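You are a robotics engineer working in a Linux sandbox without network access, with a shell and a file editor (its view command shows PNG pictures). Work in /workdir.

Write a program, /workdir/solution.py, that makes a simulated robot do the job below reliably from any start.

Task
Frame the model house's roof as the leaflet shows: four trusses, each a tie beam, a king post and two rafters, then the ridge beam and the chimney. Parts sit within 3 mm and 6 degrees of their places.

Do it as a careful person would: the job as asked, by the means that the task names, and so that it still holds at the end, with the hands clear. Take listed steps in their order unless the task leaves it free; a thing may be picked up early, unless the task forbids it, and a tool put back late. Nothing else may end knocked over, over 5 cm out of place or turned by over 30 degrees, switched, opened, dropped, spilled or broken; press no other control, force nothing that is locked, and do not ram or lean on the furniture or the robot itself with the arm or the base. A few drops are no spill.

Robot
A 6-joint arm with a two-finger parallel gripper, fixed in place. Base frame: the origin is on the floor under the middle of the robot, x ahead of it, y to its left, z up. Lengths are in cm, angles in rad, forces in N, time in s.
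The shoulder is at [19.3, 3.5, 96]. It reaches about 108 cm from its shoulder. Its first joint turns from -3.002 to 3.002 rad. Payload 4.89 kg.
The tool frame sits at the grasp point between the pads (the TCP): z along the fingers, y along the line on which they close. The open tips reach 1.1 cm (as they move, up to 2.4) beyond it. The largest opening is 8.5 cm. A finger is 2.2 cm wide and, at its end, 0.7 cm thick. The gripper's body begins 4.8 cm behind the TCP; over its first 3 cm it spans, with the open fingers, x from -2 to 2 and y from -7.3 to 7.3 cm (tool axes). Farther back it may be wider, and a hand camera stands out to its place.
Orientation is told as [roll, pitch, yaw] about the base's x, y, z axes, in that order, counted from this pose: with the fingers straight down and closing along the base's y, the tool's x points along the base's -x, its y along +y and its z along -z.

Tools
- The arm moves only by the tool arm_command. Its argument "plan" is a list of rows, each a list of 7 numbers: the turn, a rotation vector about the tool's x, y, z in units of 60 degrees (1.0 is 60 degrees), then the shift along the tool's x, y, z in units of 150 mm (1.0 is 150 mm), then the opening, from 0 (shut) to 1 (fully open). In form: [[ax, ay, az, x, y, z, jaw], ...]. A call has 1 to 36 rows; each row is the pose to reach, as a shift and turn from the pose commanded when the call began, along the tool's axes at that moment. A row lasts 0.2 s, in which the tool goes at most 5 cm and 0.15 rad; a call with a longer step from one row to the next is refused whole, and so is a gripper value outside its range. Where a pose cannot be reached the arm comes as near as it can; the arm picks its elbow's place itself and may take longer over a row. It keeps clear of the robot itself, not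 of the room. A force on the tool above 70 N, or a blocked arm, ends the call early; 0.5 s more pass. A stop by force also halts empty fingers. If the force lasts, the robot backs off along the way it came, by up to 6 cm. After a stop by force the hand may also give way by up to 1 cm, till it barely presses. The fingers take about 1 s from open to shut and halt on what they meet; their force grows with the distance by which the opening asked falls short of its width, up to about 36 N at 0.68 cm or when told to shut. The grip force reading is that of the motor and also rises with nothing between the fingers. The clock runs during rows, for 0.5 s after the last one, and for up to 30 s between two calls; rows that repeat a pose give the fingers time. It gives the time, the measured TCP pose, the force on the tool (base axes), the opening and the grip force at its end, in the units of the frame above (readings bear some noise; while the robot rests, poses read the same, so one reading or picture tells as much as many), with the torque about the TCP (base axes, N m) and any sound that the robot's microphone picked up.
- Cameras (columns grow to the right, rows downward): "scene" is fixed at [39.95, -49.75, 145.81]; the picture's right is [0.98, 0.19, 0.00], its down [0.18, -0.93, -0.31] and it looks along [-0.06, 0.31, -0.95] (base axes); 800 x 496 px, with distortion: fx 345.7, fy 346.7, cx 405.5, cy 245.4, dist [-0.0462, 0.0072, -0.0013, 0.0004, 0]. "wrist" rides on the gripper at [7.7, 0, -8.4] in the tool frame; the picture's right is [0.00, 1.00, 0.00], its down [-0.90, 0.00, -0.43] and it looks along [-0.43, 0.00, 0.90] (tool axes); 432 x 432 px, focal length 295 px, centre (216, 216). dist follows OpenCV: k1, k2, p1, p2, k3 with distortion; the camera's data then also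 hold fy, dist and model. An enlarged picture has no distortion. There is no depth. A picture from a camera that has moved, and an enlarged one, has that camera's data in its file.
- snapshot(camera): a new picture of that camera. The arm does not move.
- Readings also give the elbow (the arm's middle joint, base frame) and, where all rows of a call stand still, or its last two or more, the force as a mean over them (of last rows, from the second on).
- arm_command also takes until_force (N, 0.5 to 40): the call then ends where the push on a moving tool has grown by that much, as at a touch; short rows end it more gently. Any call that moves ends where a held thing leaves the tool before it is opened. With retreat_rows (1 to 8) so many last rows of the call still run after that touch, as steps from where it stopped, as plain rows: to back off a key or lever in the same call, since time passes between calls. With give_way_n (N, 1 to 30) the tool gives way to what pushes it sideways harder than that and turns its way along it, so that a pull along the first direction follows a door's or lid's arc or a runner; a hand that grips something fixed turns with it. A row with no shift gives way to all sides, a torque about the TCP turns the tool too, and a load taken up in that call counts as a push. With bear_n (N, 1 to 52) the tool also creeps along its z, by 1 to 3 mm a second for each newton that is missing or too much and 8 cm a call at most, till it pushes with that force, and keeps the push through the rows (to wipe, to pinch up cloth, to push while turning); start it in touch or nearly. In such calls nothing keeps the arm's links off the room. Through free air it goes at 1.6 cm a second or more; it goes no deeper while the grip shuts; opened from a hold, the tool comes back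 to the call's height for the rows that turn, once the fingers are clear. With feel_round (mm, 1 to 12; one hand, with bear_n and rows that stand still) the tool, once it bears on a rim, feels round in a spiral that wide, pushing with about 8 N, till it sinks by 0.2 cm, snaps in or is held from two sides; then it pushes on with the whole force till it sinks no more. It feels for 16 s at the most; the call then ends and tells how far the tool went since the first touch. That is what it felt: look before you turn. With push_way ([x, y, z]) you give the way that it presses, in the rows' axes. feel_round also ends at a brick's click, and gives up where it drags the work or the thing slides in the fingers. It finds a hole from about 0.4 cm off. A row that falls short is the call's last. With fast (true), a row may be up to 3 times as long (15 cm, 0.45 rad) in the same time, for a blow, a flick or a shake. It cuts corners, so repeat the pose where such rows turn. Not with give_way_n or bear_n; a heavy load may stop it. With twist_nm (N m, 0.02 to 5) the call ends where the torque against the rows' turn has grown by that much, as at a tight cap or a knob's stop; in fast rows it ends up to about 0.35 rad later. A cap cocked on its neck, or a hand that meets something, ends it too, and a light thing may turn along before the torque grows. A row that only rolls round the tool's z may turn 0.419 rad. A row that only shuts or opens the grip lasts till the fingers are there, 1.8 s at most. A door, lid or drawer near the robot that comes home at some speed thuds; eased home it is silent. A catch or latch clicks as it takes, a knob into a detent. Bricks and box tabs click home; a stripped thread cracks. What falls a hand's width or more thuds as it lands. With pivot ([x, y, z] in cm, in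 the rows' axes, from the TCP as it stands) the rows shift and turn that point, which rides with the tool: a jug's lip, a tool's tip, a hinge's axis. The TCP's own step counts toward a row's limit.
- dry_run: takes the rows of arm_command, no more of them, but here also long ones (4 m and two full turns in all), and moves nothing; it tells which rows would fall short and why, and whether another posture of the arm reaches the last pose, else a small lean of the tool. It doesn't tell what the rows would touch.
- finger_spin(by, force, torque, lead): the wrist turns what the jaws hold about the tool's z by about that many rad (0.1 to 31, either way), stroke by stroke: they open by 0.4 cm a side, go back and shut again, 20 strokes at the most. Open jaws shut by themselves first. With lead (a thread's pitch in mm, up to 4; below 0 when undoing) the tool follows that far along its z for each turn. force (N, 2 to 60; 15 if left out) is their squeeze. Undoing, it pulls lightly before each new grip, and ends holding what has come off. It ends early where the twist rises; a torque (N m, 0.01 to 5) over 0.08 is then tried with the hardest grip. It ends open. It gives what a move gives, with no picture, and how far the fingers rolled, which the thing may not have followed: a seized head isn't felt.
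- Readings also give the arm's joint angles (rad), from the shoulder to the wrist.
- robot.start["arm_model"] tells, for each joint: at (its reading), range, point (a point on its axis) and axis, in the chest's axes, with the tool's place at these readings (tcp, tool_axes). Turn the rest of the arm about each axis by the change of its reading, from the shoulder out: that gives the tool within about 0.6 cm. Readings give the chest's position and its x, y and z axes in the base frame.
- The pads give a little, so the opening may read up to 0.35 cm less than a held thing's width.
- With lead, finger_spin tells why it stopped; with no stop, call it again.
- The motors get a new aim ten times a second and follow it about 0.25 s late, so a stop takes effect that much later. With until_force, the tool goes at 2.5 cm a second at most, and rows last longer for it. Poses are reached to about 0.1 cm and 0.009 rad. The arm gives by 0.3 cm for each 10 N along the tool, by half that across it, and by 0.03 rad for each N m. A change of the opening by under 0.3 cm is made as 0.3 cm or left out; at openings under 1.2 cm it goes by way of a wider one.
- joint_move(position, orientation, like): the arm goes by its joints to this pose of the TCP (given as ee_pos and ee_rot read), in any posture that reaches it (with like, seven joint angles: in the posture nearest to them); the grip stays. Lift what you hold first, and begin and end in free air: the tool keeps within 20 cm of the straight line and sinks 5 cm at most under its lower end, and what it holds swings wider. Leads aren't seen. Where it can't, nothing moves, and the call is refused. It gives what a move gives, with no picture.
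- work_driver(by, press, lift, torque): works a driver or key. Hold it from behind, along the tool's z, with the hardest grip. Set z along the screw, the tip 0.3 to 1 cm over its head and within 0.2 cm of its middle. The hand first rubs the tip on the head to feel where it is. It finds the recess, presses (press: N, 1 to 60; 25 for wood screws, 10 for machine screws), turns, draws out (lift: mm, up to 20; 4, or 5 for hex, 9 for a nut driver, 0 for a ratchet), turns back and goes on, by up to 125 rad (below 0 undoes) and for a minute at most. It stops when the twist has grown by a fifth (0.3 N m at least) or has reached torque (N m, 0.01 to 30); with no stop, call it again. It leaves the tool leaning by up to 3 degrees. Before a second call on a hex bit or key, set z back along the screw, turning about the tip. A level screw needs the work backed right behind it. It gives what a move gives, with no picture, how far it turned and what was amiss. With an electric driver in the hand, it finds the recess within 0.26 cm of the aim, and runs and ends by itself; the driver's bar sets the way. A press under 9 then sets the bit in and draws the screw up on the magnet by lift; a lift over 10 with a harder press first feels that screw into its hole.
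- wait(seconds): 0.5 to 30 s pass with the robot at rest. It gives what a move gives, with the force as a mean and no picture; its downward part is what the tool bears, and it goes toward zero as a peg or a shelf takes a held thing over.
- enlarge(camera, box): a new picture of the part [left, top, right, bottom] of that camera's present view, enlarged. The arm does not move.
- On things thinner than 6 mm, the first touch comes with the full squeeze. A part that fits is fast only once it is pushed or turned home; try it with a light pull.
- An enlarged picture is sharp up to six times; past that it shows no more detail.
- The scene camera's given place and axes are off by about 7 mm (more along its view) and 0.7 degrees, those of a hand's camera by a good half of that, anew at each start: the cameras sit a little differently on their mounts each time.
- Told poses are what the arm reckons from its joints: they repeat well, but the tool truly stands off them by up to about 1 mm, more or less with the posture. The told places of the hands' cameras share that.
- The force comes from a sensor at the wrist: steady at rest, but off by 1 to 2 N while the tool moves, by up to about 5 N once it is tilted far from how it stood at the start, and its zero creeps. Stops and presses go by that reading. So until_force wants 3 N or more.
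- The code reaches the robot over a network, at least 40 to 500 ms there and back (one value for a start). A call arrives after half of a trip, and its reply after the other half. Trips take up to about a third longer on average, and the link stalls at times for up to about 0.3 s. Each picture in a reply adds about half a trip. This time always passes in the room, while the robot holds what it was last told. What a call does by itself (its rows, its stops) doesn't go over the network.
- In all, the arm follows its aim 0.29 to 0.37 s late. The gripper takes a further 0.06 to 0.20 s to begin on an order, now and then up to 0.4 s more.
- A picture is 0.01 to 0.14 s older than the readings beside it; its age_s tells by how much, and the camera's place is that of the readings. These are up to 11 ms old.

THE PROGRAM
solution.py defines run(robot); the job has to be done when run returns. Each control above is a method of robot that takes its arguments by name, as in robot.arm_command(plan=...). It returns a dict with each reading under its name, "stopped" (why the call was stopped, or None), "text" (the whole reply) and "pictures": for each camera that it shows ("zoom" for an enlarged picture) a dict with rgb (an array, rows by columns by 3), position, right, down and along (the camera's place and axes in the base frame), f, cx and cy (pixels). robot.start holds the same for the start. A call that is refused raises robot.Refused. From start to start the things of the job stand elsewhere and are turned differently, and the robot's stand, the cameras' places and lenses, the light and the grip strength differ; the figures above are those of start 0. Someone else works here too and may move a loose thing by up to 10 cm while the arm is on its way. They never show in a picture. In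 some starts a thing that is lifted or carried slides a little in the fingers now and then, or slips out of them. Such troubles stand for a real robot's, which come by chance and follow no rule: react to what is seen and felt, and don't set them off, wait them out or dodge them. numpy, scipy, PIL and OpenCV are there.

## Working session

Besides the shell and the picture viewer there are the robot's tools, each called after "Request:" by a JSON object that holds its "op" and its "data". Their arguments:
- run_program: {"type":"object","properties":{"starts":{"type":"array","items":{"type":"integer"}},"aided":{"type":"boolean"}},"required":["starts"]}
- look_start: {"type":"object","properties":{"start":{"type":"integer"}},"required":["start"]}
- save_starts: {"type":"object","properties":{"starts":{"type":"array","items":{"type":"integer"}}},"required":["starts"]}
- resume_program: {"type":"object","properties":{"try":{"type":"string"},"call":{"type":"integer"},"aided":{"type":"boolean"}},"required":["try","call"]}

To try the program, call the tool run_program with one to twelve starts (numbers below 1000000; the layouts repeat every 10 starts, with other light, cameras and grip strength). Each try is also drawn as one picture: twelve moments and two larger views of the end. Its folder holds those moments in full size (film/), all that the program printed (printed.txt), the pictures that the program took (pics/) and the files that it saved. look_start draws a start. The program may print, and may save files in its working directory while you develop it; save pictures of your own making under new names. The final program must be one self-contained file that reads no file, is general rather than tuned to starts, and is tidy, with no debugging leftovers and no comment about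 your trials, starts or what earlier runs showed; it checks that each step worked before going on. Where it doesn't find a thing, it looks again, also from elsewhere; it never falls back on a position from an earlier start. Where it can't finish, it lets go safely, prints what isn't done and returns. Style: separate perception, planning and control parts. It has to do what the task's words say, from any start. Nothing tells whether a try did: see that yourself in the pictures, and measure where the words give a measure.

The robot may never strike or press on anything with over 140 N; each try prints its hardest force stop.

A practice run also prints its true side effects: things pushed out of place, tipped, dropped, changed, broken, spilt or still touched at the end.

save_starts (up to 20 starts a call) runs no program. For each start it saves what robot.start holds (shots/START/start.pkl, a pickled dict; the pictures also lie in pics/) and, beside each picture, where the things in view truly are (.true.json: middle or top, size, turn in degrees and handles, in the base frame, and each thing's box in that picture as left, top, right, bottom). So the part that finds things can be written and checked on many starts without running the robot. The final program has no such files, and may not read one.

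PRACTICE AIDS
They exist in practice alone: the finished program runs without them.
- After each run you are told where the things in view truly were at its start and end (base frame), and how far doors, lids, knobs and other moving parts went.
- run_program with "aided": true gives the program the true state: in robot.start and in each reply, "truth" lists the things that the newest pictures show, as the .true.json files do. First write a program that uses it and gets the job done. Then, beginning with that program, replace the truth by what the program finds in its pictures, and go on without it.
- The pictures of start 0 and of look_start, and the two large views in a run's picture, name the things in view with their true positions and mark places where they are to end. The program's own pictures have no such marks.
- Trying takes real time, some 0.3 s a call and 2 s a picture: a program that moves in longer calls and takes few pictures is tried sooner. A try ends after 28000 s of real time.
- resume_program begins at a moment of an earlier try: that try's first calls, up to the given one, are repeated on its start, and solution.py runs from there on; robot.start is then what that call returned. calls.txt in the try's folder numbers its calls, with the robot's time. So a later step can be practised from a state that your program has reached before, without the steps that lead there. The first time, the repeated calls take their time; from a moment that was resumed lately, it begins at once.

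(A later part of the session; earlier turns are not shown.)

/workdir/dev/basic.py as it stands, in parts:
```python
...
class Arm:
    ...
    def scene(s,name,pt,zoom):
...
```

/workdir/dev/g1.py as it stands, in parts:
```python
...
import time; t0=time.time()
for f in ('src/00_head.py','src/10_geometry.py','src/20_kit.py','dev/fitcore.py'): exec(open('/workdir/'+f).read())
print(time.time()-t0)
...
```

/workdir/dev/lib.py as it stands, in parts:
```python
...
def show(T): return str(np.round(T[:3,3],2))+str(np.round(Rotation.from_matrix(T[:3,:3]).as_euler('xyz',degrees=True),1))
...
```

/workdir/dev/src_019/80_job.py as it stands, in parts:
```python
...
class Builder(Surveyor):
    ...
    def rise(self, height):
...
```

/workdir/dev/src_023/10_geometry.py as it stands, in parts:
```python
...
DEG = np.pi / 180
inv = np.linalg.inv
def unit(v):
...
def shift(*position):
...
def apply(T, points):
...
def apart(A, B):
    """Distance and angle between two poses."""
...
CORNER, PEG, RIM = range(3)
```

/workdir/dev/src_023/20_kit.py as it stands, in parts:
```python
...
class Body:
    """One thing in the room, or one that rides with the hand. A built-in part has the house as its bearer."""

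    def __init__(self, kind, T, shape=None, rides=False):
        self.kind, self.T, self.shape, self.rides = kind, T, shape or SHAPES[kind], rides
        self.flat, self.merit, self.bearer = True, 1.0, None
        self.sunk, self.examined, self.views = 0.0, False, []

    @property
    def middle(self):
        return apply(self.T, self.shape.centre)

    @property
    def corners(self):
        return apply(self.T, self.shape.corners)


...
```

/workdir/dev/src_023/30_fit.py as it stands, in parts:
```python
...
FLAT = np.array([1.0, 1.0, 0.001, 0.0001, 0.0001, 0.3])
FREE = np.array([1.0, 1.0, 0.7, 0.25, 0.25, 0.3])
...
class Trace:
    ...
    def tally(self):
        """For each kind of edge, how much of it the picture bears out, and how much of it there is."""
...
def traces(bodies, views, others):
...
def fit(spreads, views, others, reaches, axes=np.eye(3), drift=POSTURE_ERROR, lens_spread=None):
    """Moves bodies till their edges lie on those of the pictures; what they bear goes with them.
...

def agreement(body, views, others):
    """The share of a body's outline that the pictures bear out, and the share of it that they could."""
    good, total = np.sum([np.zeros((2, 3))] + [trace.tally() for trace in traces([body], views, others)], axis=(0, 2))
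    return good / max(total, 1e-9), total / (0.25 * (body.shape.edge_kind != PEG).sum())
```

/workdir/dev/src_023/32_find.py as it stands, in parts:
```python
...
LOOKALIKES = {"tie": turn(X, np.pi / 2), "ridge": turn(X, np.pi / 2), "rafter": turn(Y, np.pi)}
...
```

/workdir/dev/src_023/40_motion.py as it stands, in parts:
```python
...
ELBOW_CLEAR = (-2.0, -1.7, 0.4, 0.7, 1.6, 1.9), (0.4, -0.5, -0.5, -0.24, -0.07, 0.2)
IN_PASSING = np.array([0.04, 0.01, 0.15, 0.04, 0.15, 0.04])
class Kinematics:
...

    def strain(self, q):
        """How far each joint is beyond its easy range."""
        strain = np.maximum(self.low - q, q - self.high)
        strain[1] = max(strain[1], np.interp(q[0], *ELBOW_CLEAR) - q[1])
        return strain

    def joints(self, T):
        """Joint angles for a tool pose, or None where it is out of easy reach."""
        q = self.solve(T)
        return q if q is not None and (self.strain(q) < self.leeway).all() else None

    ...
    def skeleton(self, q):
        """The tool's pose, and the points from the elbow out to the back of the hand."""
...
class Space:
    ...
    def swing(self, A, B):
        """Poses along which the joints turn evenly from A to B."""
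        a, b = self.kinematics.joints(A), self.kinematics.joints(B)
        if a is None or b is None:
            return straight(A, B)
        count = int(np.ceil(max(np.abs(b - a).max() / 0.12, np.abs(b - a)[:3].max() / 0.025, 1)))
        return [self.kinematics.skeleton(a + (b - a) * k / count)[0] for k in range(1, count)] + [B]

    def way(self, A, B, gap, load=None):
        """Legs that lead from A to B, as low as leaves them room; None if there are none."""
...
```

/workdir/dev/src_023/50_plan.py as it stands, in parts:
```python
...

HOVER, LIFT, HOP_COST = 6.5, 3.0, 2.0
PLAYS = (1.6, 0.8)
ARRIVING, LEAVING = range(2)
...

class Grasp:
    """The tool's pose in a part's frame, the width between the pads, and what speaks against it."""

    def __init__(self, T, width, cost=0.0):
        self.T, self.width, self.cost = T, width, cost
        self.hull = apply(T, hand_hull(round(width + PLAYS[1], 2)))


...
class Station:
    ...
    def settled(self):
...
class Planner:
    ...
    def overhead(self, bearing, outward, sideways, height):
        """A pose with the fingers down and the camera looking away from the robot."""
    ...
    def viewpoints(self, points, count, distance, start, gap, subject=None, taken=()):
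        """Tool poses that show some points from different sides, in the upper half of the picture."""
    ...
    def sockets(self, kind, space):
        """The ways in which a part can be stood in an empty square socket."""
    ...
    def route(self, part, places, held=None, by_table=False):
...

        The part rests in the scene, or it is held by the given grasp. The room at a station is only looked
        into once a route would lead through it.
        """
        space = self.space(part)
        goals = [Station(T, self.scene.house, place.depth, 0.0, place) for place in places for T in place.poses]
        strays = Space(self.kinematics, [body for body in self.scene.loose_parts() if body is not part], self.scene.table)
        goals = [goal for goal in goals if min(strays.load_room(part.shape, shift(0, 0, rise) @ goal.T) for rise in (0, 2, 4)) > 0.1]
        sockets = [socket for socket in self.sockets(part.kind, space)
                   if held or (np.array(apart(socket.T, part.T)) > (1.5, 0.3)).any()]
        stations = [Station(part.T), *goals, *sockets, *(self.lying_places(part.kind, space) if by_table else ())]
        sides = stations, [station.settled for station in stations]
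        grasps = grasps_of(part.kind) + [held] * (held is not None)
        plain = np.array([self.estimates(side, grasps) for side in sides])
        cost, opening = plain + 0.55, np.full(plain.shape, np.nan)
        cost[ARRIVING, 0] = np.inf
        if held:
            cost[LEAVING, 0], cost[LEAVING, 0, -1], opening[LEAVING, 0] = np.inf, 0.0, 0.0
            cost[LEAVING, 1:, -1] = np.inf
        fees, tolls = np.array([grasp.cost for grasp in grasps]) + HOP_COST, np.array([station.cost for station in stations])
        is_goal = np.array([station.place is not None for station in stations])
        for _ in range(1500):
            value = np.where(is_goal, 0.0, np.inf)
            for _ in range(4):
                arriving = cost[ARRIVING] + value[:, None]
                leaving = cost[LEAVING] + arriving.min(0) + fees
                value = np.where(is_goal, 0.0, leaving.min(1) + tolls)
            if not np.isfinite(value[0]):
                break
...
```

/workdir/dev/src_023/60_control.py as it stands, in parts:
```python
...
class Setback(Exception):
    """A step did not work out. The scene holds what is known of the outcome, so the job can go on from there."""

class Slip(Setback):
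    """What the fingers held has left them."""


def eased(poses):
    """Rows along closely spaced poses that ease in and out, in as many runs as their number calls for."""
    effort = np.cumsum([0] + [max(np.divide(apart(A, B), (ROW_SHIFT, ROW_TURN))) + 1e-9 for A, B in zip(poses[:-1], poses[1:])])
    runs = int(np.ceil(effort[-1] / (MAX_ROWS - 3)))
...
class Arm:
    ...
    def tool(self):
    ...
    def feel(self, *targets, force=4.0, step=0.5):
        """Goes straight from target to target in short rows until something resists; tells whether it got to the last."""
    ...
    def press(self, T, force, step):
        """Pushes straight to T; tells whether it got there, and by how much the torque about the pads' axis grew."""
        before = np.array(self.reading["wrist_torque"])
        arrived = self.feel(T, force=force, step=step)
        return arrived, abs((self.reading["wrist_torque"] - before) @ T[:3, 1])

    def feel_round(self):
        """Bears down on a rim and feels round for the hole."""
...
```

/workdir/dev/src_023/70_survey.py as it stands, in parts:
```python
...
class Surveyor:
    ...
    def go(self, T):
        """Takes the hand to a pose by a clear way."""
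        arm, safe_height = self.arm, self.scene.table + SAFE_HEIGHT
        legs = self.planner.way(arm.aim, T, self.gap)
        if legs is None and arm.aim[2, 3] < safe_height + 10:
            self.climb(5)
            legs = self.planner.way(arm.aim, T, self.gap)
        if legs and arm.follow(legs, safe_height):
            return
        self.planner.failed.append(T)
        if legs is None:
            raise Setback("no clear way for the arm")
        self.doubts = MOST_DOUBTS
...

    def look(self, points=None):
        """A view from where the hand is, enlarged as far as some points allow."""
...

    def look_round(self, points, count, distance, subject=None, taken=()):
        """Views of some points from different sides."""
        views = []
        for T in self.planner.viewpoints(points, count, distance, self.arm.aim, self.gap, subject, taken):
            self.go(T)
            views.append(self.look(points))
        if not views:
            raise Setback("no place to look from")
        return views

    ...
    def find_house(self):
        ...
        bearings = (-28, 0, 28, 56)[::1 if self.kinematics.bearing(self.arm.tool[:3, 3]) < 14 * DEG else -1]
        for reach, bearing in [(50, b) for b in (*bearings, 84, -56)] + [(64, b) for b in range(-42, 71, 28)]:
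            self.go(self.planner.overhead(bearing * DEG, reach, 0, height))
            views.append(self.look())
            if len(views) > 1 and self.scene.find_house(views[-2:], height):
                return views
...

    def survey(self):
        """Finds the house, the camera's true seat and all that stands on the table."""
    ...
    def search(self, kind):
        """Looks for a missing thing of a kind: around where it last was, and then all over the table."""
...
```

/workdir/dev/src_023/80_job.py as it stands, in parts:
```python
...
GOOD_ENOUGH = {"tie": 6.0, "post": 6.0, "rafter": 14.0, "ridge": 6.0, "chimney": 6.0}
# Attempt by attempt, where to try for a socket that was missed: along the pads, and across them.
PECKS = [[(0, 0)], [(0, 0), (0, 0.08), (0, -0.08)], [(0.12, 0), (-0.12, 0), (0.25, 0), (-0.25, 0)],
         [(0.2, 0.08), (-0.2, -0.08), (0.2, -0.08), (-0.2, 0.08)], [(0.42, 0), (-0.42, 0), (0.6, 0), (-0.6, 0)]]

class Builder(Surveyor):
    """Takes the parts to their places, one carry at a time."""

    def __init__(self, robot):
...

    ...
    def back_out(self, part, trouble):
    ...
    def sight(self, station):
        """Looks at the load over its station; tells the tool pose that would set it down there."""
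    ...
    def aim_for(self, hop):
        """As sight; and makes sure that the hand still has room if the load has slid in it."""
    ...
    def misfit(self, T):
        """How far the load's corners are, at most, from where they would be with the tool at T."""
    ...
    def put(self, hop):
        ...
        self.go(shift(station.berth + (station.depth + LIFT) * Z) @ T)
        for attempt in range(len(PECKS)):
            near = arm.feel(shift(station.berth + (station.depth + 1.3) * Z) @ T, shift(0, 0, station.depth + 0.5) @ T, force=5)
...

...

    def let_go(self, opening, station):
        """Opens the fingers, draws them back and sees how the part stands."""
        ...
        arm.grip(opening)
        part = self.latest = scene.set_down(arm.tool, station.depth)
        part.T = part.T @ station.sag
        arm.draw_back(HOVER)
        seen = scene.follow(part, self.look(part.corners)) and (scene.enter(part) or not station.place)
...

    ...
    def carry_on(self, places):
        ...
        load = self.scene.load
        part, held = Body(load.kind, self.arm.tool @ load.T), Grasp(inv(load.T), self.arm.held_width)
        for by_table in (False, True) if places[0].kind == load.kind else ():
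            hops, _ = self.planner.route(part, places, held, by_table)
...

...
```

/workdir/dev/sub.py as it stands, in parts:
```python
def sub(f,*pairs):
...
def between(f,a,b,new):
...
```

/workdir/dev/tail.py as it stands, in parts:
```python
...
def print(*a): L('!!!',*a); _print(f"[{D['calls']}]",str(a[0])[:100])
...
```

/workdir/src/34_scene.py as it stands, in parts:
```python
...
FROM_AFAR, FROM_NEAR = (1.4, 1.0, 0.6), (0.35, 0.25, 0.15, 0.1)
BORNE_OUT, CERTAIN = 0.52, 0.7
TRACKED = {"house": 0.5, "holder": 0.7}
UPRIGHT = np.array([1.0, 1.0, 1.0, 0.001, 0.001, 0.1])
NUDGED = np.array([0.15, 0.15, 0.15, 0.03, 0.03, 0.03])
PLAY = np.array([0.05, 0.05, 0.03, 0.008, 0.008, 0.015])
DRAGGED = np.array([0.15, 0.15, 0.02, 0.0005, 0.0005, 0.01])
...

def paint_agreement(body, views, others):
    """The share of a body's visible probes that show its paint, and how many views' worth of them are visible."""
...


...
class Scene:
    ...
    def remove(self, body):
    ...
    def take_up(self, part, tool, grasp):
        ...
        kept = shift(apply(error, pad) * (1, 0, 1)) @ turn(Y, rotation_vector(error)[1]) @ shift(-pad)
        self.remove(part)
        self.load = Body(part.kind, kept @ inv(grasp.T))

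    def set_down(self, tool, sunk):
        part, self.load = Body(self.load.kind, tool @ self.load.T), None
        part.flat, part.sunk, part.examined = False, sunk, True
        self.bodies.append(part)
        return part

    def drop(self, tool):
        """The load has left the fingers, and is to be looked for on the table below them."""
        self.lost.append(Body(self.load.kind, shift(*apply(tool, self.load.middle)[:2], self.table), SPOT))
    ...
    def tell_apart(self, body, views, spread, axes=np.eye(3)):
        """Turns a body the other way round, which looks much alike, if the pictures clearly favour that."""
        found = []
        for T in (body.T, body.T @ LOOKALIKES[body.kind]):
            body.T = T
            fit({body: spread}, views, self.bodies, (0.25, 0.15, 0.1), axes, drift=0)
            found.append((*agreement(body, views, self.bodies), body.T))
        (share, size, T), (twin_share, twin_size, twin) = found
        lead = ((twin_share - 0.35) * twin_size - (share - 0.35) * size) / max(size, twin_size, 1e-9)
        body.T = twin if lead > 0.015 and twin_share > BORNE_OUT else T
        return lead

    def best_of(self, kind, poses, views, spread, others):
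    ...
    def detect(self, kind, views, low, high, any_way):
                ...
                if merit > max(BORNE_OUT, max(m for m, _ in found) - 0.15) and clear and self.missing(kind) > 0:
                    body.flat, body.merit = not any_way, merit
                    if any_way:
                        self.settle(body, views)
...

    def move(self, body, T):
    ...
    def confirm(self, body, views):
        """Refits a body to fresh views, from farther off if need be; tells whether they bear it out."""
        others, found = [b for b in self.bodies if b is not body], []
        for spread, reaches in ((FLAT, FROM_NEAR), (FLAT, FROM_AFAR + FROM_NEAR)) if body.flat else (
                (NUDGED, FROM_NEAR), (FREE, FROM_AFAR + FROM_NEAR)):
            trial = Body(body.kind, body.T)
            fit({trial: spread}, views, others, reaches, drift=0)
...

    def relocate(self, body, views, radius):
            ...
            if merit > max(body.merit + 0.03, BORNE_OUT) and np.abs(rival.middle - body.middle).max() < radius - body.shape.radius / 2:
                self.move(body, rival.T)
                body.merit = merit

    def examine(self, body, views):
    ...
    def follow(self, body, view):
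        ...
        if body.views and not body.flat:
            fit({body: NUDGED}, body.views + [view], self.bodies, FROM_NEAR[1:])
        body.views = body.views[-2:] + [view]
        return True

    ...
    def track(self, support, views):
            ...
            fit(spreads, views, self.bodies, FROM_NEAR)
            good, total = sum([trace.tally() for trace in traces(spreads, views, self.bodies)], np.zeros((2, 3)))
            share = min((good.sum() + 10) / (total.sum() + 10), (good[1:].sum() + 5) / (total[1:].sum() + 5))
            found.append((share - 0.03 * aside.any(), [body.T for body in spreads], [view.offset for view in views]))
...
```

```bash
cd /workdir && cat > /tmp/e1.py <<'EOF'
exec(open('/workdir/dev/sub.py').read())
# 1. swing keeps the elbow clear; poses with no way are skipped
sub('src/40_motion.py',
('''    def strain(self, q):
        """How far each joint is beyond its easy range."""
        strain = np.maximum(self.low - q, q - self.high)
        strain[1] = max(strain[1], np.interp(q[0], *ELBOW_CLEAR) - q[1])
        return strain
''','''    def strain(self, q):
        """How far each joint is beyond its easy range."""
        strain = np.maximum(self.low - q, q - self.high)
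        strain[1] = max(strain[1], np.interp(q[0], *ELBOW_CLEAR) - q[1])
        return strain

    def elbow_clear(self, q):
        """The joint angles with the upper arm tipped forward as far as the robot's body calls for."""
        return q + max(0.0, np.interp(q[0], *ELBOW_CLEAR) - IN_PASSING[1] / 2 - q[1]) * np.array([0, 1, -1, 0, 0, 0])
'''),
('''        return [self.kinematics.skeleton(a + (b - a) * k / count)[0] for k in range(1, count)] + [B]
''','''        between = (self.kinematics.elbow_clear(a + (b - a) * k / count) for k in range(1, count))
        return [self.kinematics.skeleton(q)[0] for q in between] + [B]
'''))
sub('src/60_control.py',
('''class Slip(Setback):
    """What the fingers held has left them."""
''','''class Slip(Setback):
    """What the fingers held has left them."""


class NoWay(Setback):
    """The arm has no clear way to a pose, and has not set out for it."""
'''),
('''        """Pushes straight to T; tells whether it got there, and by how much the torque about the pads' axis grew."""
        before = np.array(self.reading["wrist_torque"])
        arrived = self.feel(T, force=force, step=step)
        return arrived, abs((self.reading["wrist_torque"] - before) @ T[:3, 1])
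''','''        """Pushes down to T; tells by how much the upward force grew, and the torque about the pads' axis."""
        before = self.reading
        self.feel(T, force=force, step=step)
        force, torque = (np.subtract(self.reading[name], before[name]) for name in ("wrist_force", "wrist_torque"))
        return force[2], abs(torque @ T[:3, 1])
'''))
sub('src/70_survey.py',
('''            raise Setback("no clear way for the arm")''','''            raise NoWay("no clear way for the arm")'''),
('''    def look_round(self, points, count, distance, subject=None, taken=()):
        """Views of some points from different sides."""
        views = []
        for T in self.planner.viewpoints(points, count, distance, self.arm.aim, self.gap, subject, taken):
            self.go(T)
            views.append(self.look(points))
        if not views:
''','''    def tour(self, poses, points=None):
        """Views from those of some poses that the arm has a way to."""
        for T in poses:
            try:
                self.go(T)
            except NoWay:
                continue
            yield self.look(points)

    def look_round(self, points, count, distance, subject=None, taken=()):
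        """Views of some points from different sides."""
        views = list(self.tour(self.planner.viewpoints(points, count, distance, self.arm.aim, self.gap, subject, taken), points))
        if not views:
'''),
('''        views = []
        for T in self.planner.survey(self.arm.aim, self.gap, stagger):
            self.go(T)
            views.append(self.look())
        return views
''','''        return list(self.tour(self.planner.survey(self.arm.aim, self.gap, stagger)))
'''),
('''        for reach, bearing in [(50, b) for b in (*bearings, 84, -56)] + [(64, b) for b in range(-42, 71, 28)]:
            self.go(self.planner.overhead(bearing * DEG, reach, 0, height))
            views.append(self.look())
''','''        stops = [(b, 50) for b in (*bearings, 84, -56)] + [(b, 64) for b in range(-42, 71, 28)]
        for view in self.tour(self.planner.overhead(bearing * DEG, reach, 0, height) for bearing, reach in stops):
            views.append(view)
'''))
# 2./3. a part keeps its record from carry to carry
sub('src/20_kit.py',
('''    """One thing in the room, or one that rides with the hand. A built-in part has the house as its bearer."""
''','''    """One thing in the room, or one that rides with the hand.

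    A built-in part has the house as its bearer. Conviction is how much the pictures so far favour the way round
    that a part is taken to be; stays are the poses in which it has been set down on its way.
    """
'''),
('''        self.sunk, self.examined, self.views = 0.0, False, []
''','''        self.sunk, self.examined, self.views = 0.0, False, []
        self.conviction, self.stays = 0.0, []
'''))
sub('src/30_fit.py',
('''def agreement(body, views, others):
    """The share of a body's outline that the pictures bear out, and the share of it that they could."""
    good, total = np.sum([np.zeros((2, 3))] + [trace.tally() for trace in traces([body], views, others)], axis=(0, 2))
''','''def tally(bodies, views, others):
    """For each kind of edge, how much of it the views bear out, and how much of it they should show."""
    return sum((trace.tally() for trace in traces(bodies, views, others)), np.zeros((2, 3)))


def agreement(body, views, others):
    """The share of a body's outline that the pictures bear out, and the share of it that they could."""
    good, total = tally([body], views, others).sum(1)
'''))
sub('src/34_scene.py',
('''PLAY = np.array''','''SOCKETED = np.array([0.15, 0.15, 0.02, 0.03, 0.03, 0.03])
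PLAY = np.array'''),
('''BORNE_OUT, CERTAIN = 0.52, 0.7
''','''BORNE_OUT, CERTAIN = 0.52, 0.7
LEAST_CONVICTION, MOST_CONVICTION = 5.0, 15.0
'''),
('''        self.remove(part)
        self.load = Body(part.kind, kept @ inv(grasp.T))

    def set_down(self, tool, sunk):
        part, self.load = Body(self.load.kind, tool @ self.load.T), None
        part.flat, part.sunk, part.examined = False, sunk, True
        self.bodies.append(part)
        return part
''','''        self.remove(part)
        self.load, part.T, part.examined, part.views = part, kept @ inv(grasp.T), False, []

    def set_down(self, T, sunk):
        """The load stands at T, so deep in a socket or on pegs."""
        part, self.load = self.load, None
        part.T, part.flat, part.sunk, part.examined = T, False, sunk, True
        part.stays.append(T)
        self.bodies.append(part)
        return part
'''),
('''        """Turns a body the other way round, which looks much alike, if the pictures clearly favour that."""
        found = []
        for T in (body.T, body.T @ LOOKALIKES[body.kind]):
            body.T = T
            fit({body: spread}, views, self.bodies, (0.25, 0.15, 0.1), axes, drift=0)
            found.append((*agreement(body, views, self.bodies), body.T))
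        (share, size, T), (twin_share, twin_size, twin) = found
        lead = ((twin_share - 0.35) * twin_size - (share - 0.35) * size) / max(size, twin_size, 1e-9)
        body.T = twin if lead > 0.015 and twin_share > BORNE_OUT else T
        return lead
''','''        """Turns a body the other way round, which looks much alike, if the views outweigh the earlier ones."""
        found = []
        for T in (body.T, body.T @ LOOKALIKES[body.kind]):
            body.T = T
            fit({body: spread}, views, self.bodies, (0.25, 0.15, 0.1), axes, drift=0)
            good, total = tally([body], views, self.bodies)
            evidence = good[RIM] - 0.35 * total[RIM] - 0.65 * (total[CORNER] - good[CORNER])
            found.append((evidence, good.sum() > BORNE_OUT * total.sum(), body.T))
        (evidence, _, T), (twin_evidence, twin_fits, twin) = found
        lead = body.conviction + evidence - twin_evidence
        body.T = twin if lead < 0 and twin_fits else T
        body.conviction = np.clip(abs(lead) if twin_fits else lead, LEAST_CONVICTION, MOST_CONVICTION)
'''),
('''                    body.flat, body.merit = not any_way, merit
''','''                    body.flat, body.merit, body.conviction = not any_way, merit, LEAST_CONVICTION * (not any_way)
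'''),
('''        others, found = [b for b in self.bodies if b is not body], []
        for spread, reaches in ((FLAT, FROM_NEAR), (FLAT, FROM_AFAR + FROM_NEAR)) if body.flat else (
                (NUDGED, FROM_NEAR), (FREE, FROM_AFAR + FROM_NEAR)):
''','''        others, found = [b for b in self.bodies if b is not body], []
        for spread, reaches in ((leeway(body), FROM_NEAR), (FLAT if body.flat else FREE, FROM_AFAR + FROM_NEAR)):
'''),
('''                self.move(body, rival.T)
                body.merit = merit
''','''                self.move(body, rival.T)
                body.merit, body.conviction = merit, 0.0
'''),
('''            fit({body: NUDGED}, body.views + [view], self.bodies, FROM_NEAR[1:])
''','''            fit({body: leeway(body)}, body.views + [view], self.bodies, FROM_NEAR[1:])
'''),
('''            good, total = sum([trace.tally() for trace in traces(spreads, views, self.bodies)], np.zeros((2, 3)))
''','''            good, total = tally(spreads, views, self.bodies)
'''),
('''def paint_agreement(body, views, others):''','''def leeway(body):
    """How far a body that has not been disturbed may be from where it is thought to be."""
    return FLAT if body.flat else SOCKETED if body.sunk else NUDGED


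def paint_agreement(body, views, others):'''))
EOF
python3 /tmp/e1.py && grep -n "sunk" src/*.py
```

```text
src/20_kit.py:115:        self.sunk, self.examined, self.views = 0.0, False, []
src/34_scene.py:24:    return FLAT if body.flat else SOCKETED if body.sunk else NUDGED
src/34_scene.py:144:    def set_down(self, T, sunk):
src/34_scene.py:147:        part.T, part.flat, part.sunk, part.examined = T, False, sunk, True
src/34_scene.py:372:                body.sunk = POST_TENON * (kind == "post")
src/80_job.py:85:        if not arm.feel(shift(0, 0, LIFT + part.sunk) @ arm.aim, force=15):
src/80_job.py:87:            self.back_out(scene.set_down(arm.tool, part.sunk), "something holds back")
```

```bash
cd /workdir && cat > /tmp/e2.py <<'EOF'
exec(open('/workdir/dev/sub.py').read())
sub('src/50_plan.py',
('''        fees, tolls = np.array([grasp.cost for grasp in grasps]) + HOP_COST, np.array([station.cost for station in stations])
''','''        fees = np.array([grasp.cost for grasp in grasps]) + HOP_COST
        tolls = np.array([station.cost + RETURN_COST * sum(alike(station.T, T) for T in part.stays) for station in stations])
'''),
('''        sockets = [socket for socket in self.sockets(part.kind, space)
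                   if held or (np.array(apart(socket.T, part.T)) > (1.5, 0.3)).any()]
''','''        sockets = [socket for socket in self.sockets(part.kind, space) if held or not alike(socket.T, part.T)]
'''),
('HOVER, LIFT, HOP_COST = 6.5, 3.0, 2.0','HOVER, LIFT = 6.5, 3.0\nHOP_COST, RETURN_COST = 2.0, 3.0'),
('''class Grasp:
''','''def alike(A, B):
    distance, angle = apart(A, B)
    return distance < 1.5 and angle < 0.3


class Grasp:
'''),
('''        cost[ARRIVING, 0] = np.inf
''','''        cost[ARRIVING, 0] = np.inf
'''))
sub('src/80_job.py',
('''self.back_out(scene.set_down(arm.tool, part.sunk), "something holds back")''','''self.back_out(scene.set_down(arm.tool @ part.T, part.sunk), "something holds back")'''),
('''        part = self.latest = scene.set_down(arm.tool, station.depth)
        part.T = part.T @ station.sag
''','''        T = arm.tool @ scene.load.T @ station.sag
        if not station.place:
            T[2, 3] = station.settled.T[2, 3]
        part = self.latest = scene.set_down(T, 0.0 if station.place else station.depth)
'''),
('''        part, held = Body(load.kind, self.arm.tool @ load.T), Grasp(inv(load.T), self.arm.held_width)
''','''        part, held = load.at(self.arm.tool @ load.T), Grasp(inv(load.T), self.arm.held_width)
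'''))
between('src/80_job.py','# Attempt by attempt','\n\nclass Builder','''# Attempt by attempt, where to try for a socket and for a place: so far along the pads, and so far across them.
SOCKET_PECKS = [[(0, 0)], [(0, 0), (0, 0.08), (0, -0.08)], [(0.12, 0), (-0.12, 0), (0.25, 0), (-0.25, 0)],
                [(0.2, 0.08), (-0.2, -0.08), (0.2, -0.08), (-0.2, 0.08)], [(0.42, 0), (-0.42, 0), (0.6, 0), (-0.6, 0)]]
PLACE_PECKS = [(0, 0), (0, 0), (0.13, 0), (-0.13, 0), (0, 0.1), (0, -0.1), (0, 0)]
FREE_RUNNING = 2.8
''')
between('src/80_job.py','        for attempt in range(len(PECKS)):','    def let_go','''        for attempt in range(len(PLACE_PECKS if station.place else SOCKET_PECKS)):
            near = arm.feel(shift(station.berth + (station.depth + 1.3) * Z) @ T, shift(0, 0, station.depth + 0.5) @ T, force=5)
            if near and self.let_down(self.sight(station) if station.support else T, station, attempt):
                return self.let_go(hop.to_leave, station)
            arm.rise(max(0.6, T[2, 3] + station.depth + 1.3 - arm.aim[2, 3]))
            T = self.aim_for(hop)
        raise Setback(f"the {self.scene.load.kind} does not go into its place")

    def peck(self, T, depth, aside, force):
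        """Tries to get the load started on its pegs or in its hole, somewhat aside from T.

        Tells the tool pose that would then set it down, whether the tool got low enough, and the push and the twist on it.
        """
        arm, across = self.arm, unit(T[:3, 1] * (1, 1, 0))
        T = shift(aside[0] * np.cross(across, Z) + aside[1] * across) @ T
        if arm.aim[2, 3] < T[2, 3] + depth + 0.15:
            arm.feel(shift(0, 0, 0.3) @ arm.aim, shift(0, 0, depth + 0.2) @ T, force=5, step=0.2)
        elif self.misfit(T)[:2].max() > 0.06:
            arm.feel(shift(0, 0, depth + 0.2) @ T, force=5, step=0.2)
        push, twist = arm.press(shift(0, 0, depth - 0.45) @ T, force, 0.14)
        return T, arm.tool[2, 3] - T[2, 3] < depth - 0.25, push, twist

    def thread(self, T, station, attempt):
        """Gets the load started at its station; tells the tool pose that then sets it down, or None."""
        if not station.place:
            for aside in SOCKET_PECKS[attempt]:
                spot, low, _, twist = self.peck(T, station.depth, aside, 5)
                if low:
                    return spot if twist < 0.2 + 0.05 * attempt else None
            return None
        spot, low, push, _ = self.peck(T, station.depth, PLACE_PECKS[attempt], 12)
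        if low and push < FREE_RUNNING:
            return spot
        if attempt in (3, len(PLACE_PECKS) - 1):
            self.arm.feel_round()
            return T
        return None

    def let_down(self, T, station, attempt):
        """Brings the load down from just above its station; tells whether it went home."""
        T = self.thread(T, station, attempt) if station.support else T
        if T is None:
            return False
        self.arm.press(shift(0, 0, -0.2) @ T, 12 if station.place else 5, 0.25)
        return (self.misfit(self.sight(station)) < (0.25 if station.place else (1.0, 1.0, 0.6))).all()

''')
sub('src/20_kit.py',('''    @property
    def middle(self):
        return apply(self.T, self.shape.centre)
''','''    def at(self, T):
        """A copy that stands elsewhere."""
        other = copy.copy(self)
        other.T = T
        return other

    @property
    def middle(self):
        return apply(self.T, self.shape.centre)
'''))
EOF
python3 /tmp/e2.py; grep -h -B6 -A12 "bear_n\|send 2 \[8" runs/02[13]_start*/log.txt | grep -v checkpoint | sed -e 's/  */ /g' | cut -c1-190 | head -120
```

```text
[574 t=1404] sight pic 180 load 1.03 slid [ 0.01 -0.01] -0.0 holder 1.00 [-0. 0.] off [0.03 0. 3.33] [ 0. -0.1 -0. ]
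[576 t=1406] sight pic 181 load 1.02 slid [ 0. -0.] 0.0 holder 1.00 [-0. 0.01] off [0.02 0.01 2.54] [ 0. -0.1 -0. ]
[577 t=1408] press False twist 0.11 dF [-0.2 -0.3 0.2] short [-0.01 0.02 0.39]
[579 t=1410] sight pic 182 load 1.02 slid [ 0.01 -0.01] -0.0 holder 1.00 [-0.01 0.01] off [-0. 0.04 3.29] [-0.2 0.2 -0.1]
[581 t=1412] sight pic 183 load 1.02 slid [ 0. -0.] 0.0 holder 1.00 [-0. -0.01] off [-0.04 -0.07 2.52] [ 0.5 -0. -0.2]
[583 t=1415] press False twist 0.03 dF [0.4 0.7 0.6] short [-0.05 0.06 0.4 ]
[584 t=1434] send 2 [8.0] False off [-0.3 -0.12 -2.26] 0.023 F [2.2, -2.7, 7.8] M [0.12, 0.13, 0.11] gap 1.4 [] 
[585 t=1435] press False twist 0.00 dF [-0.8 2.2 -7.3] short [-0.11 0.04 -0.09]
[586 t=1435] sight pic 184 load 0.99 slid [ 0.04 -0.24] -3.6 holder 1.00 [ 0. -0.] off [-0.15 0.13 -0.09] [0.1 4. 1.2]
[587 t=1437] grip 3.0 gap 3.0 0.0 F [1.6, -0.8, -0.9]
[589 t=1441] follow pic 185 rafter True 0.97 False [30.75 79.09 78.56][ 0.7 -87.9 45.6] moved [0.03 0.01 0.02][-0. -1.9 -0. ]
[589 t=1441] route rafter [30.8 79.1 78.6] 5.7 [(1.4, 2.2, 'house', 'lean 30 camz 0.50')] 0.8s
[589 t=1441] TAKE rafter [30.75 79.09 78.56][ 0.7 -87.9 45.6] tip [ 1. 0. -1.3] lean 58 camz -0.85
[592 t=1450] follow pic 186 rafter True 0.88 False [30.81 79.15 78.77][ -1.2 -87.7 47.6] moved [ 0.21 -0. -0.08][0. 0.2 0.1]
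[594 t=1456] grip 0 gap 1.4 27.1 F [1.2, -0.6, -1.5]
[595 t=1459] PUT rafter 4 on the far side
[597 t=1465] sight pic 187 load 1.00 slid [ 0.03 -0. ] -0.8 house 0.89 [0. 0.01] off [ 0.35 -0.01 9.59] [-0.2 -1. 0.1]
[600 t=1470] sight pic 188 load 1.03 slid [-0. -0.] -0.1 house 0.91 [-0.01 0.01] off [0.05 0.03 1.74] [ 0.1 -0. -0.3]
--
[468 t=932] sight pic 157 load 0.79 slid [ 0.03 -0.09] -4.6 house 0.85 [0.02 0.03] off [-0.01 -0.03 2.48] [-0.1 -4.5 -0.5]
[470 t=934] sight pic 158 load 0.74 slid [ 0.02 -0.01] 0.2 house 0.83 [-0.03 0. ] off [0.13 0.04 1.76] [-0.1 0.1 0.2]
[472 t=937] press False twist 0.19 dF [ 1.3 -0.4 -0.8] short [-0.01 0.03 0.49]
[474 t=939] sight pic 159 load 0.78 slid [0.01 0.01] -0.0 house 0.85 [ 0.02 -0. ] off [-0.1 -0.01 2.47] [-0. 0.1 -0. ]
[476 t=940] sight pic 160 load 0.78 slid [0. 0.01] -0.1 house 0.82 [-0. -0.] off [0.04 0.03 1.72] [-0. -0. 0.]
[478 t=944] press False twist 0.22 dF [-0.2 0.1 0.8] short [ 0.07 -0.07 0.46]
[479 t=953] send 2 [8.0] False off [-0.23 0.16 -0.51] 0.035 F [1.0, -1.8, 1.5] M [0.09, 0.01, -0.17] gap 1.41 stopped in row 2: it sank and bears again, or is held from t 
[480 t=954] press False twist 0.08 dF [ 0.5 0.2 -0.3] short [-0.16 0.09 0.84]
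[481 t=954] sight pic 161 load 0.94 slid [-0.21 -0.43] 4.2 house 0.78 [0.01 0.01] off [ 0.23 -0.08 0.64] [0.1 5.6 0.2]
[483 t=956] sight pic 162 load 1.03 slid [-0.01 0.03] -0.0 house 0.85 [-0.01 -0.03] off [ 0.28 -0.06 2.5 ] [0. 4.9 0.3]
[485 t=958] sight pic 163 load 1.02 slid [ 0. -0.01] 0.1 house 0.82 [0. 0.01] off [-0.1 0.02 1.66] [ 0.1 0.5 -0.2]
[487 t=961] press True twist 0.04 dF [ 0.3 -0.7 -0.4] short [-0.01 -0.03 -0.01]
[488 t=963] press True twist 0.14 dF [-2.1 -0.4 7.1] short [-0. 0.03 0.2 ]
[489 t=963] sight pic 164 load 1.04 slid [-0.01 0.01] -0.2 house 0.87 [0.03 0. ] off [-0.05 0.01 -0.01] [-0. -0.1 0.2]
[490 t=966] grip 3.0 gap 2.96 0.1 F [0.8, -1.7, 0.8]
[492 t=969] follow pic 165 rafter True 0.95 False [45.46 45.3 83.1 ][ -0.1 0.6 -41.9] moved [-0.01 0.02 -0.03][-0. 0.6 -0. ]
[492 t=969] ENTER rafter 1 on the far side True [-0.08 0.03 -0.03][-0. 0.5 0.5]
[492 t=969] route rafter [38.6 81.7 75.2] 14.7 [(1.6, 2.4, 'house', 'lean 45 camz -0.71'), (1.4, 3.0, 'house', 'lean 15 camz -0.26')] 2.4s
--
[625 t=1299] sight pic 205 load 0.89 slid [ 0.01 -0.02] 0.1 house 0.93 [-0.02 -0.03] off [-0.02 0.01 3.39] [-0.1 -0.2 -0.3]
[627 t=1301] sight pic 206 load 0.89 slid [0.01 0.01] -0.2 house 0.93 [0.01 0.04] off [-0.01 -0.02 2.45] [0.2 0.3 0.1]
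[628 t=1303] press False twist 0.01 dF [0.3 0.1 0.6] short [-0.01 -0.01 0.52]
[630 t=1304] sight pic 207 load 0.88 slid [-0.02 -0.03] 0.1 house 0.93 [ 0. -0.02] off [-0.05 -0.02 3.29] [-0.2 -0.2 0.1]
[632 t=1306] sight pic 208 load 0.91 slid [-0. 0.02] -0.1 house 0.94 [-0.02 0. ] off [0.02 0.02 2.55] [0.1 0.2 0.1]
[633 t=1308] press False twist 0.02 dF [0.2 0.4 0.3] short [0.02 0.02 0.54]
[634 t=1313] send 2 [8.0] False off [-0.1 -0.07 -2.05] 0.007 F [-0.7, -0.9, 1.7] M [0.11, -0.16, 0.02] gap 1.41 stopped in row 2: it sank and bears again, or is held from t 
[635 t=1314] press True twist 0.05 dF [-1.1 -1.1 3.8] short [0.02 0.04 0.25]
[636 t=1314] sight pic 209 load 0.91 slid [ 0.1 -0.08] 1.2 house 0.94 [0.02 0.02] off [0.07 0.02 0.13] [ 0.1 -1.5 0. ]
[637 t=1317] grip 3.0 gap 3.0 0.0 F [-0.6, -0.5, 1.2]
[639 t=1320] follow pic 210 rafter True 0.92 False [36.7 65.34 79.98][179.2 85.6 -43.3] moved [-0. 0.03 0.15][0.2 3.1 0.2]
[639 t=1320] route rafter [36.7 65.3 80. ] 23.0 [(1.4, 3.0, 'house', 'lean 15 camz 0.26'), (1.4, 2.2, 'house', 'lean 15 camz -0.26')] 6.4s
[639 t=1320] TAKE rafter [36.7 65.34 79.98][179.2 85.6 -43.3] tip [1. 0. 0.3] lean 11 camz 0.18
[642 t=1335] follow pic 211 rafter True 0.89 False [36.73 65.34 80.04][-179.2 86.5 -41.8] moved [-0.06 -0.02 -0.03][ 0.2 -0.9 -0.1]
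[644 t=1341] grip 0 gap 1.41 19.5 F [0.0, -0.9, 0.9]
[645 t=1343] PUT house
[647 t=1345] sight pic 212 load 1.02 slid [-0.07 0.1 ] 0.0 house 0.89 [0.15 0.02] off [-0.17 -0.08 14.89] [-0.1 -0.1 -0.1]
[650 t=1352] sight pic 213 load 1.02 slid [-0.01 0.03] 0.1 house 0.90 [ 0.03 -0.01] off [-0.01 0.03 2.48] [-0.1 -0. 0. ]
--
[653 t=1356] sight pic 214 load 1.03 slid [-0.01 0.02] 0.0 house 0.93 [0.01 0.01] off [-0.01 0.02 3.23] [-0.1 -0. -0. ]
[655 t=1357] sight pic 215 load 1.02 slid [0.01 0.02] 0.1 house 0.91 [0. 0.01] off [-0.04 -0. 2.47] [0.3 0.5 0. ]
[657 t=1361] press False twist 0.08 dF [ 0.1 -0.4 -0.1] short [-0.02 0.03 0.47]
[659 t=1362] sight pic 216 load 1.04 slid [-0.01 0.01] -0.0 house 0.92 [-0. -0.01] off [-0.02 0.02 3.3 ] [-0.1 0.1 -0. ]
[661 t=1364] sight pic 217 load 1.03 slid [0.01 0.01] 0.1 house 0.90 [-0.01 -0. ] off [ 0.04 -0.07 2.44] [-0.1 0.2 0. ]
[663 t=1367] press False twist 0.01 dF [-0.1 -0.2 0.3] short [-0.02 0.05 0.47]
[664 t=1373] send 2 [8.0] False off [ 0.03 -0.05 -2.06] 0.013 F [0.1, -1.6, 1.6] M [0.15, -0.09, -0.03] gap 1.41 stopped in row 2: it sank and bears again, or is held from t 
[665 t=1374] press True twist 0.01 dF [-1.1 -0.1 3.3] short [-0.03 0. 0.15]
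[666 t=1374] sight pic 218 load 1.01 slid [0.1 0.02] -0.2 house 0.86 [0.04 0. ] off [-0.17 -0.01 -0.04] [0.1 0.1 0.1]
[667 t=1376] grip 3.0 gap 3.0 0.0 F [-0.2, -0.5, 0.5]
[669 t=1379] follow pic 219 rafter True 0.95 False [36.76 65.3 79.87][178.1 86.6 -44.2] moved [-0.03 -0. 0.03][0.1 3.4 0.3]
[669 t=1379] route rafter [36.8 65.3 79.9] 22.9 [(1.4, 3.0, 'house', 'lean 15 camz 0.26'), (1.4, 3.0, 'house', 'lean 15 camz -0.26')] 6.2s
[669 t=1379] TAKE rafter [36.76 65.3 79.87][178.1 86.6 -44.2] tip [1. 0. 0.3] lean 12 camz 0.20
[671 t=1387] follow pic 220 rafter True 0.91 False [36.75 65.32 79.94][179.1 86.6 -43.2] moved [-0.07 -0. 0.02][ 0.1 -0. -0.1]
[673 t=1392] grip 0 gap 1.41 19.9 F [-0.1, -0.9, 1.1]
[674 t=1395] PUT house
[676 t=1397] sight pic 221 load 1.04 slid [-0.07 0.05] 0.1 house 0.95 [-0.05 -0.01] off [ 0.08 -0.03 14.98] [0. 0. 0.]
[679 t=1404] sight pic 222 load 1.03 slid [0. 0.01] 0.1 house 0.90 [ 0.02 -0.01] off [-0. 0.04 2.48] [ 0. 0.2 -0.1]
--
[797 t=1720] sight pic 259 load 0.77 slid [ 0.02 -0. ] -0.0 holder 0.51 [ 0.02 -0.02] off [ 0.01 -0.04 3.31] [-0.2 0.2 -0.2]
[799 t=1721] sight pic 260 load 0.73 slid [ 0.01 -0.01] -0.0 holder 0.54 [-0.01 0. ] off [ 0.01 -0.04 2.43] [ 0.1 -0.2 0.3]
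[800 t=1723] press False twist 0.05 dF [ 0.4 -0.4 0.7] short [-0.04 -0.06 0.84]
[802 t=1724] sight pic 261 load 0.75 slid [ 0.01 -0.02] 0.1 holder 0.97 [0.02 0.23] off [-0.01 0.25 3.33] [ 0.1 -0.2 0.3]
[804 t=1726] sight pic 262 load 0.78 slid [ 0.01 -0.01] -0.1 holder 0.55 [-0.03 -0.2 ] off [-0.02 -0.25 2.45] [-0.3 0.2 -0.1]
[806 t=1729] press False twist 0.01 dF [ 0.1 0.5 -2.8] short [0.01 0. 0.89]
[807 t=1740] send 2 [8.0] False off [-0.4 -0.18 -2.23] 0.002 F [-1.9, -1.4, 1.2] M [0.06, -0.13, -0.07] gap 1.41 stopped in row 2: it sank and bears again, or is held from t 
[808 t=1742] press False twist 0.09 dF [-0.1 0.2 -0.2] short [-0.24 -0.12 0.39]
[815 t=1755] examine pic 265 holder True 0.66 True [37.74 85.54 73.93][ 0. 0. 132.4] moved [ 0.08 -1. 0. ][ 0. -0. -1.6]
[815 t=1755] !!! Trying again: the holder may have moved.
[815 t=1755] TAKE STOCK
[821 t=1765] ROOF house 0.81 [-0.04 0.09] [0.66, 0.82, 0.86, 0.75, 0.71, 0.71, 0.73, 0.78, 0.68, 0.83, 0.94, 0.92, 0.84]
[849 t=1803] route rafter [ 76. 49.7 104.4] 67.2 [(1.4, 0.0, 'house', 'lean 72 camz 0.95'), (1.4, 3.0, 'house', 'lean 15 camz -0.26')] 4.9s
[849 t=1803] PUT house
[851 t=1815] sight pic 283 load 0.77 slid [-0.07 0.01] -0.5 house 0.75 [ 0.01 -0.11] off [-0.08 0.05 14.97] [0.2 0.6 0. ]
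[854 t=1822] sight pic 284 load 0.76 slid [0.02 0.02] 0.2 house 0.89 [ 0.02 -0.01] off [-0. -0.05 2.55] [ 0.2 -0.4 0.1]
[856 t=1825] press True twist 0.07 dF [0.2 0.2 0.4] short [-0.04 0.01 0.03]
[857 t=1827] press False twist 0.01 dF [-0.2 -0.3 1. ] short [-0.03 0. 0.63]
[858 t=1827] sight pic 285 load 0.73 slid [-0.01 0.01] -0.0 house 0.81 [0.04 0.01] off [-0.05 -0.02 0.41] [-0.1 -0. -0.1]
--
[549 t=1204] sight pic 174 load 0.88 slid [-0. 0.] -0.1 house 0.84 [-0.02 0.02] off [ 0.04 -0.1 3.22] [ 0.3 -0.4 -0. ]
[551 t=1205] sight pic 175 load 0.86 slid [ 0.03 -0.04] -0.2 house 0.85 [-0. -0.04] off [-0.03 0.01 2.54] [-0. -0.1 -0.1]
[552 t=1207] press False twist 0.06 dF [-0.7 0.2 1.1] short [0.02 0.01 0.41]
[554 t=1208] sight pic 176 load 0.85 slid [-0.01 0. ] -0.1 house 0.86 [0.03 0.02] off [-0. -0. 3.29] [ 0.1 -0.1 -0.2]
[556 t=1210] sight pic 177 load 0.87 slid [ 0.03 -0.03] -0.1 house 0.83 [0. 0.01] off [-0.08 -0.03 2.51] [ 0.2 0.4 -0.1]
[558 t=1213] press False twist 0.04 dF [0.1 0.1 0.4] short [-0.02 -0.02 0.42]
[559 t=1230] send 2 [8.0] True off [-0.19 -0.01 -0.23] 0.025 F [-1.0, -2.6, 5.8] M [0.15, -0.39, -0.07] gap 1.64 
[560 t=1231] press False twist 0.01 dF [-0.6 0.4 -4.9] short [-0.24 -0.05 1.96]
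[561 t=1231] sight pic 178 load 0.83 slid [-0.1 -0.11] 0.9 house 0.82 [-0.01 -0.03] off [-0.09 -0.24 1.87] [-0.6 -0.5 0.8]
[563 t=1233] sight pic 179 load 0.93 slid [-0.05 0.05] -0.2 house 0.83 [0.01 0.02] off [-0.13 -0.25 3.37] [-0.9 -0.5 0.4]
[565 t=1234] sight pic 180 load 0.90 slid [0.01 0.01] -0.1 house 0.82 [ 0. -0.03] off [0. 0.11 2.5 ] [ 0.2 -0.2 -0.2]
[567 t=1237] press False twist 0.04 dF [ 0. -0.7 1.3] short [-0.04 -0.05 0.41]
[568 t=1246] send 2 [8.0] False off [ 0.18 0.07 -1.96] 0.008 F [-1.3, -2.1, -1.0] M [0.24, -0.15, -0.05] gap 1.61 stopped in row 2: it sank and bears again, or is held from t 
[569 t=1247] press True twist 0.24 dF [1.2 0.7 3.4] short [0.05 0.02 0.17]
[570 t=1247] sight pic 181 load 0.82 slid [ 0.38 -0.72] -3.3 house 0.77 [0.01 0.04] off [ 0.02 -0.56 -0.14] [ 4. -0.2 0.2]
[572 t=1249] sight pic 182 load 0.85 slid [-0.28 0.67] 1.2 house 0.80 [ 0.01 -0.02] off [0.05 0.03 3.23] [ 2.3 0.3 -0. ]
[574 t=1251] sight pic 183 load 0.87 slid [-0. -0.] 0.0 house 0.81 [0. 0.02] off [ 0.02 -0.01 2.56] [ 0.1 0.2 -0.2]
[575 t=1253] press False twist 0.01 dF [-0.2 0.6 -0.1] short [-0.06 -0.01 0.42]
[576 t=1270] send 2 [8.0] True off [-0.16 -0.09 -0.12] 0.023 F [0.3, -0.6, 7.6] M [0.32, -0.56, 0.08] gap 1.64 
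[577 t=1271] press False twist 0.39 dF [-1.6 -1.4 -6.8] short [-0.27 -0.16 2.06]
[578 t=1271] sight pic 184 load 0.88 slid [-0.02 -0. ] -0.1 house 0.80 [-0. 0.02] off [-0.02 -0.33 1.9 ] [ 0.3 -0.4 -0.4]
[580 t=1273] sight pic 185 load 0.86 slid [-0. -0.01] -0.1 house 0.83 [-0.01 -0.02] off [-0.05 -0.33 3.26] [ 0.3 0. -0.4]
[580 t=1273] !!! Trying again: the rafter does not go into its place.
[580 t=1273] route rafter [46.4 57.1 83.3] 14.9 [(1.6, 0.0, 'house', 'lean 72 camz -0.95'), (1.4, 2.2, 'house', 'lean 75 camz 0.97')] 0.6s
```

```bash
cd /workdir && cat > dev/miss.py <<'EOF'
import re,glob,sys
kinds=sys.argv[2].split(',')
for f in sorted(glob.glob(f'/workdir/runs/{sys.argv[1]}_start*/log.txt')):
    L=open(f).read().split('\n'); cur=None
    for l in L+['PUT x']:
        if 'PUT' in l or 'TAKE' in l:
            if cur and any(k in cur[0] for k in kinds) and sum(' press' in x for x in cur)>2:
                print(f.split('/')[-2]); print('\n'.join(re.sub(' +',' ',re.sub(r' t=\d+','',x))[:150] for x in cur if re.search('PUT|press|sight|send|ENTER|!!!',x)))
            cur=[l] if 'PUT' in l else None
        elif cur: cur.append(l)
EOF
python3 dev/miss.py 023 king
```

```text
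023_start58
[173] PUT king post 3
[175] sight pic 59 load 0.94 slid [ 0.01 -0.01] 0.5 house 0.86 [ 0.05 -0.03] off [-0.02 -0.1 10.88] [ 0.2 -0.3 0. ]
[178] sight pic 60 load 0.90 slid [-0.01 -0.02] 0.6 house 0.83 [-0.03 0.05] off [ 0.04 -0.05 1.73] [ 0.5 -0.6 -0. ]
[180] press True twist 0.14 dF [-1. 0.3 9.3] short [ 0. -0.01 0.39]
[182] sight pic 61 load 0.90 slid [-0. 0.01] -0.0 house 0.84 [ 0.01 -0.02] off [-0. 0.02 2.45] [-0.1 0.2 -0.1]
[184] sight pic 62 load 0.90 slid [ 0. -0.01] -0.0 house 0.82 [0.02 0.01] off [ 0.04 -0.05 1.72] [-0.1 0.2 -0.2]
[185] press True twist 0.12 dF [ 0.8 -2.4 0. ] short [-0.02 0. -0.03]
[186] press True twist 0.13 dF [-0.9 2.2 5.8] short [-0.04 -0.03 0.2 ]
[187] sight pic 63 load 0.93 slid [0.01 0. ] 0.1 house 0.83 [-0.04 0. ] off [ 0.08 -0.03 -0.01] [-0.1 -0.1 0.6]
[190] ENTER king post 3 True [ 0.05 -0.08 -0.02][ 0. -0.6 0.5]
023_start59
[151] PUT king post 2
[153] sight pic 52 load 0.94 slid [-0.01 -0.03] 0.8 house 0.86 [ 0.04 -0.01] off [-0.05 0.01 10.82] [ 0. -1. 0.2]
[156] sight pic 53 load 0.93 slid [0.02 0. ] 0.2 house 0.85 [-0.01 -0.03] off [0.04 0.04 1.64] [ 0. -0.4 0.3]
[158] press True twist 0.08 dF [-1.4 -0.9 10.1] short [-0.03 0. 0.45]
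[160] sight pic 54 load 0.93 slid [-0. -0.] -0.0 house 0.87 [0. 0.01] off [-0.01 -0.03 2.36] [ 0.3 0.1 -0.2]
[162] sight pic 55 load 0.93 slid [-0.01 0.01] 0.1 house 0.85 [-0.01 -0.01] off [-0.04 0.03 1.6 ] [ 0.2 -0.1 -0.2]
[164] press True twist 0.09 dF [-0.9 -1.2 10.7] short [-0. 0.03 0.46]
[166] sight pic 56 load 0.92 slid [0. 0.01] 0.1 house 0.86 [ 0.03 -0.01] off [-0.02 0.02 2.29] [ 0.2 -0.2 -0.1]
[168] sight pic 57 load 0.93 slid [0. 0.] 0.0 house 0.86 [-0.03 0.03] off [ 0.04 -0.04 1.59] [-0.2 0.1 -0.2]
[170] press True twist 0.16 dF [ 1.5 -0.4 0.7] short [ 0.03 -0.03 -0.09]
[171] press True twist 0.01 dF [ 0.2 -1.4 4.7] short [ 0.03 -0.02 0.21]
[172] sight pic 58 load 0.91 slid [-0.01 0. ] 0.1 house 0.83 [0. 0.01] off [ 0.04 -0.01 0.01] [-0.1 -0.3 0.2]
[175] ENTER king post 2 True [ 0.03 -0.02 -0.01][ 0.1 -0.7 0.2]
023_start60
[205] PUT king post 4
[207] sight pic 67 load 0.94 slid [-0.01 -0.04] 0.7 house 0.88 [0.01 0.05] off [-0.06 -0.13 10.86] [-0. -0.9 0.1]
[210] sight pic 68 load 0.90 slid [ 0.02 -0.03] 0.5 house 0.92 [-0.01 -0.03] off [0.05 0.08 1.72] [ 0.2 -0.6 0.1]
[212] press True twist 0.11 dF [-1.7 0.2 8.7] short [0.03 0.07 0.46]
[214] sight pic 69 load 0.91 slid [ 0.01 -0.01] 0.0 house 0.92 [0.04 0.02] off [-0.08 -0.07 2.36] [ 0. -0.2 0.1]
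[216] sight pic 70 load 0.91 slid [-0.01 0. ] 0.1 house 0.91 [-0.02 -0.03] off [0.07 0.03 1.64] [-0. 0.2 0.1]
[218] press True twist 0.06 dF [-1.7 0.8 11.2] short [0.03 0.02 0.45]
[220] sight pic 71 load 0.90 slid [ 0.01 -0. ] -0.1 house 0.93 [0. 0.02] off [ 0.01 -0.04 2.35] [-0. 0.3 -0. ]
[222] sight pic 72 load 0.89 slid [ 0.01 -0.01] 0.1 house 0.91 [ 0.01 -0.02] off [-0.01 0. 1.56] [-0. 0.1 0. ]
[223] press True twist 0.03 dF [-1.8 1. 10.7] short [ 0.02 -0.02 0.47]
[224] send 2 [8.0] False off [-0.04 0.01 -0.83] 0.028 F [0.0, -0.9, 0.4] M [0.1, 0.06, 0.03] gap 1.4 stopped in row 2: it sank and bears again, or is 
[225] press True twist 0.07 dF [ 1.5 -0.7 3.5] short [ 0. -0.1 0.23]
[226] sight pic 73 load 0.88 slid [-0.01 0. ] 0.0 house 0.97 [-0.03 -0.01] off [ 0.12 -0. 0.03] [ 0. -0.3 -0. ]
[229] ENTER king post 4 True [-0.1 -0.08 0.01][-0.1 0.4 -0.1]
023_start62
[169] PUT king post 3
[171] sight pic 57 load 0.91 slid [-0.06 0.01] -0.2 house 0.81 [ 0.05 -0.02] off [-0.07 0.16 10.67] [0. 0.3 0. ]
[174] sight pic 58 load 0.93 slid [-0.01 0.01] 0.1 house 0.63 [-0.04 0.01] off [ 0. -0.06 1.65] [-0.1 0.3 0. ]
[176] press True twist 0.02 dF [-1.3 -0.9 11.4] short [-0.02 -0.04 0.47]
[178] sight pic 59 load 0.92 slid [-0.01 0.01] 0.1 house 0.67 [ 0.06 -0. ] off [-0.12 -0.01 2.37] [-0.2 0.3 0.1]
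[180] sight pic 60 load 0.93 slid [0. 0.] -0.0 house 0.66 [0.11 0. ] off [-0.06 -0.01 1.55] [ 0.1 -0.1 0. ]
[182] press True twist 0.03 dF [-0.4 -0.1 0.5] short [-0.06 0.02 -0.09]
[183] press True twist 0.02 dF [-0.1 0.1 6.8] short [-0.04 0.04 0.2 ]
[184] sight pic 61 load 0.94 slid [-0.01 0. ] 0.1 house 0.89 [0. 0.01] off [-0.05 0.06 -0. ] [ 0. -0. 0.]
[187] ENTER king post 3 True [ 0.03 -0.01 -0.04][ 0. -0. 0.1]
```

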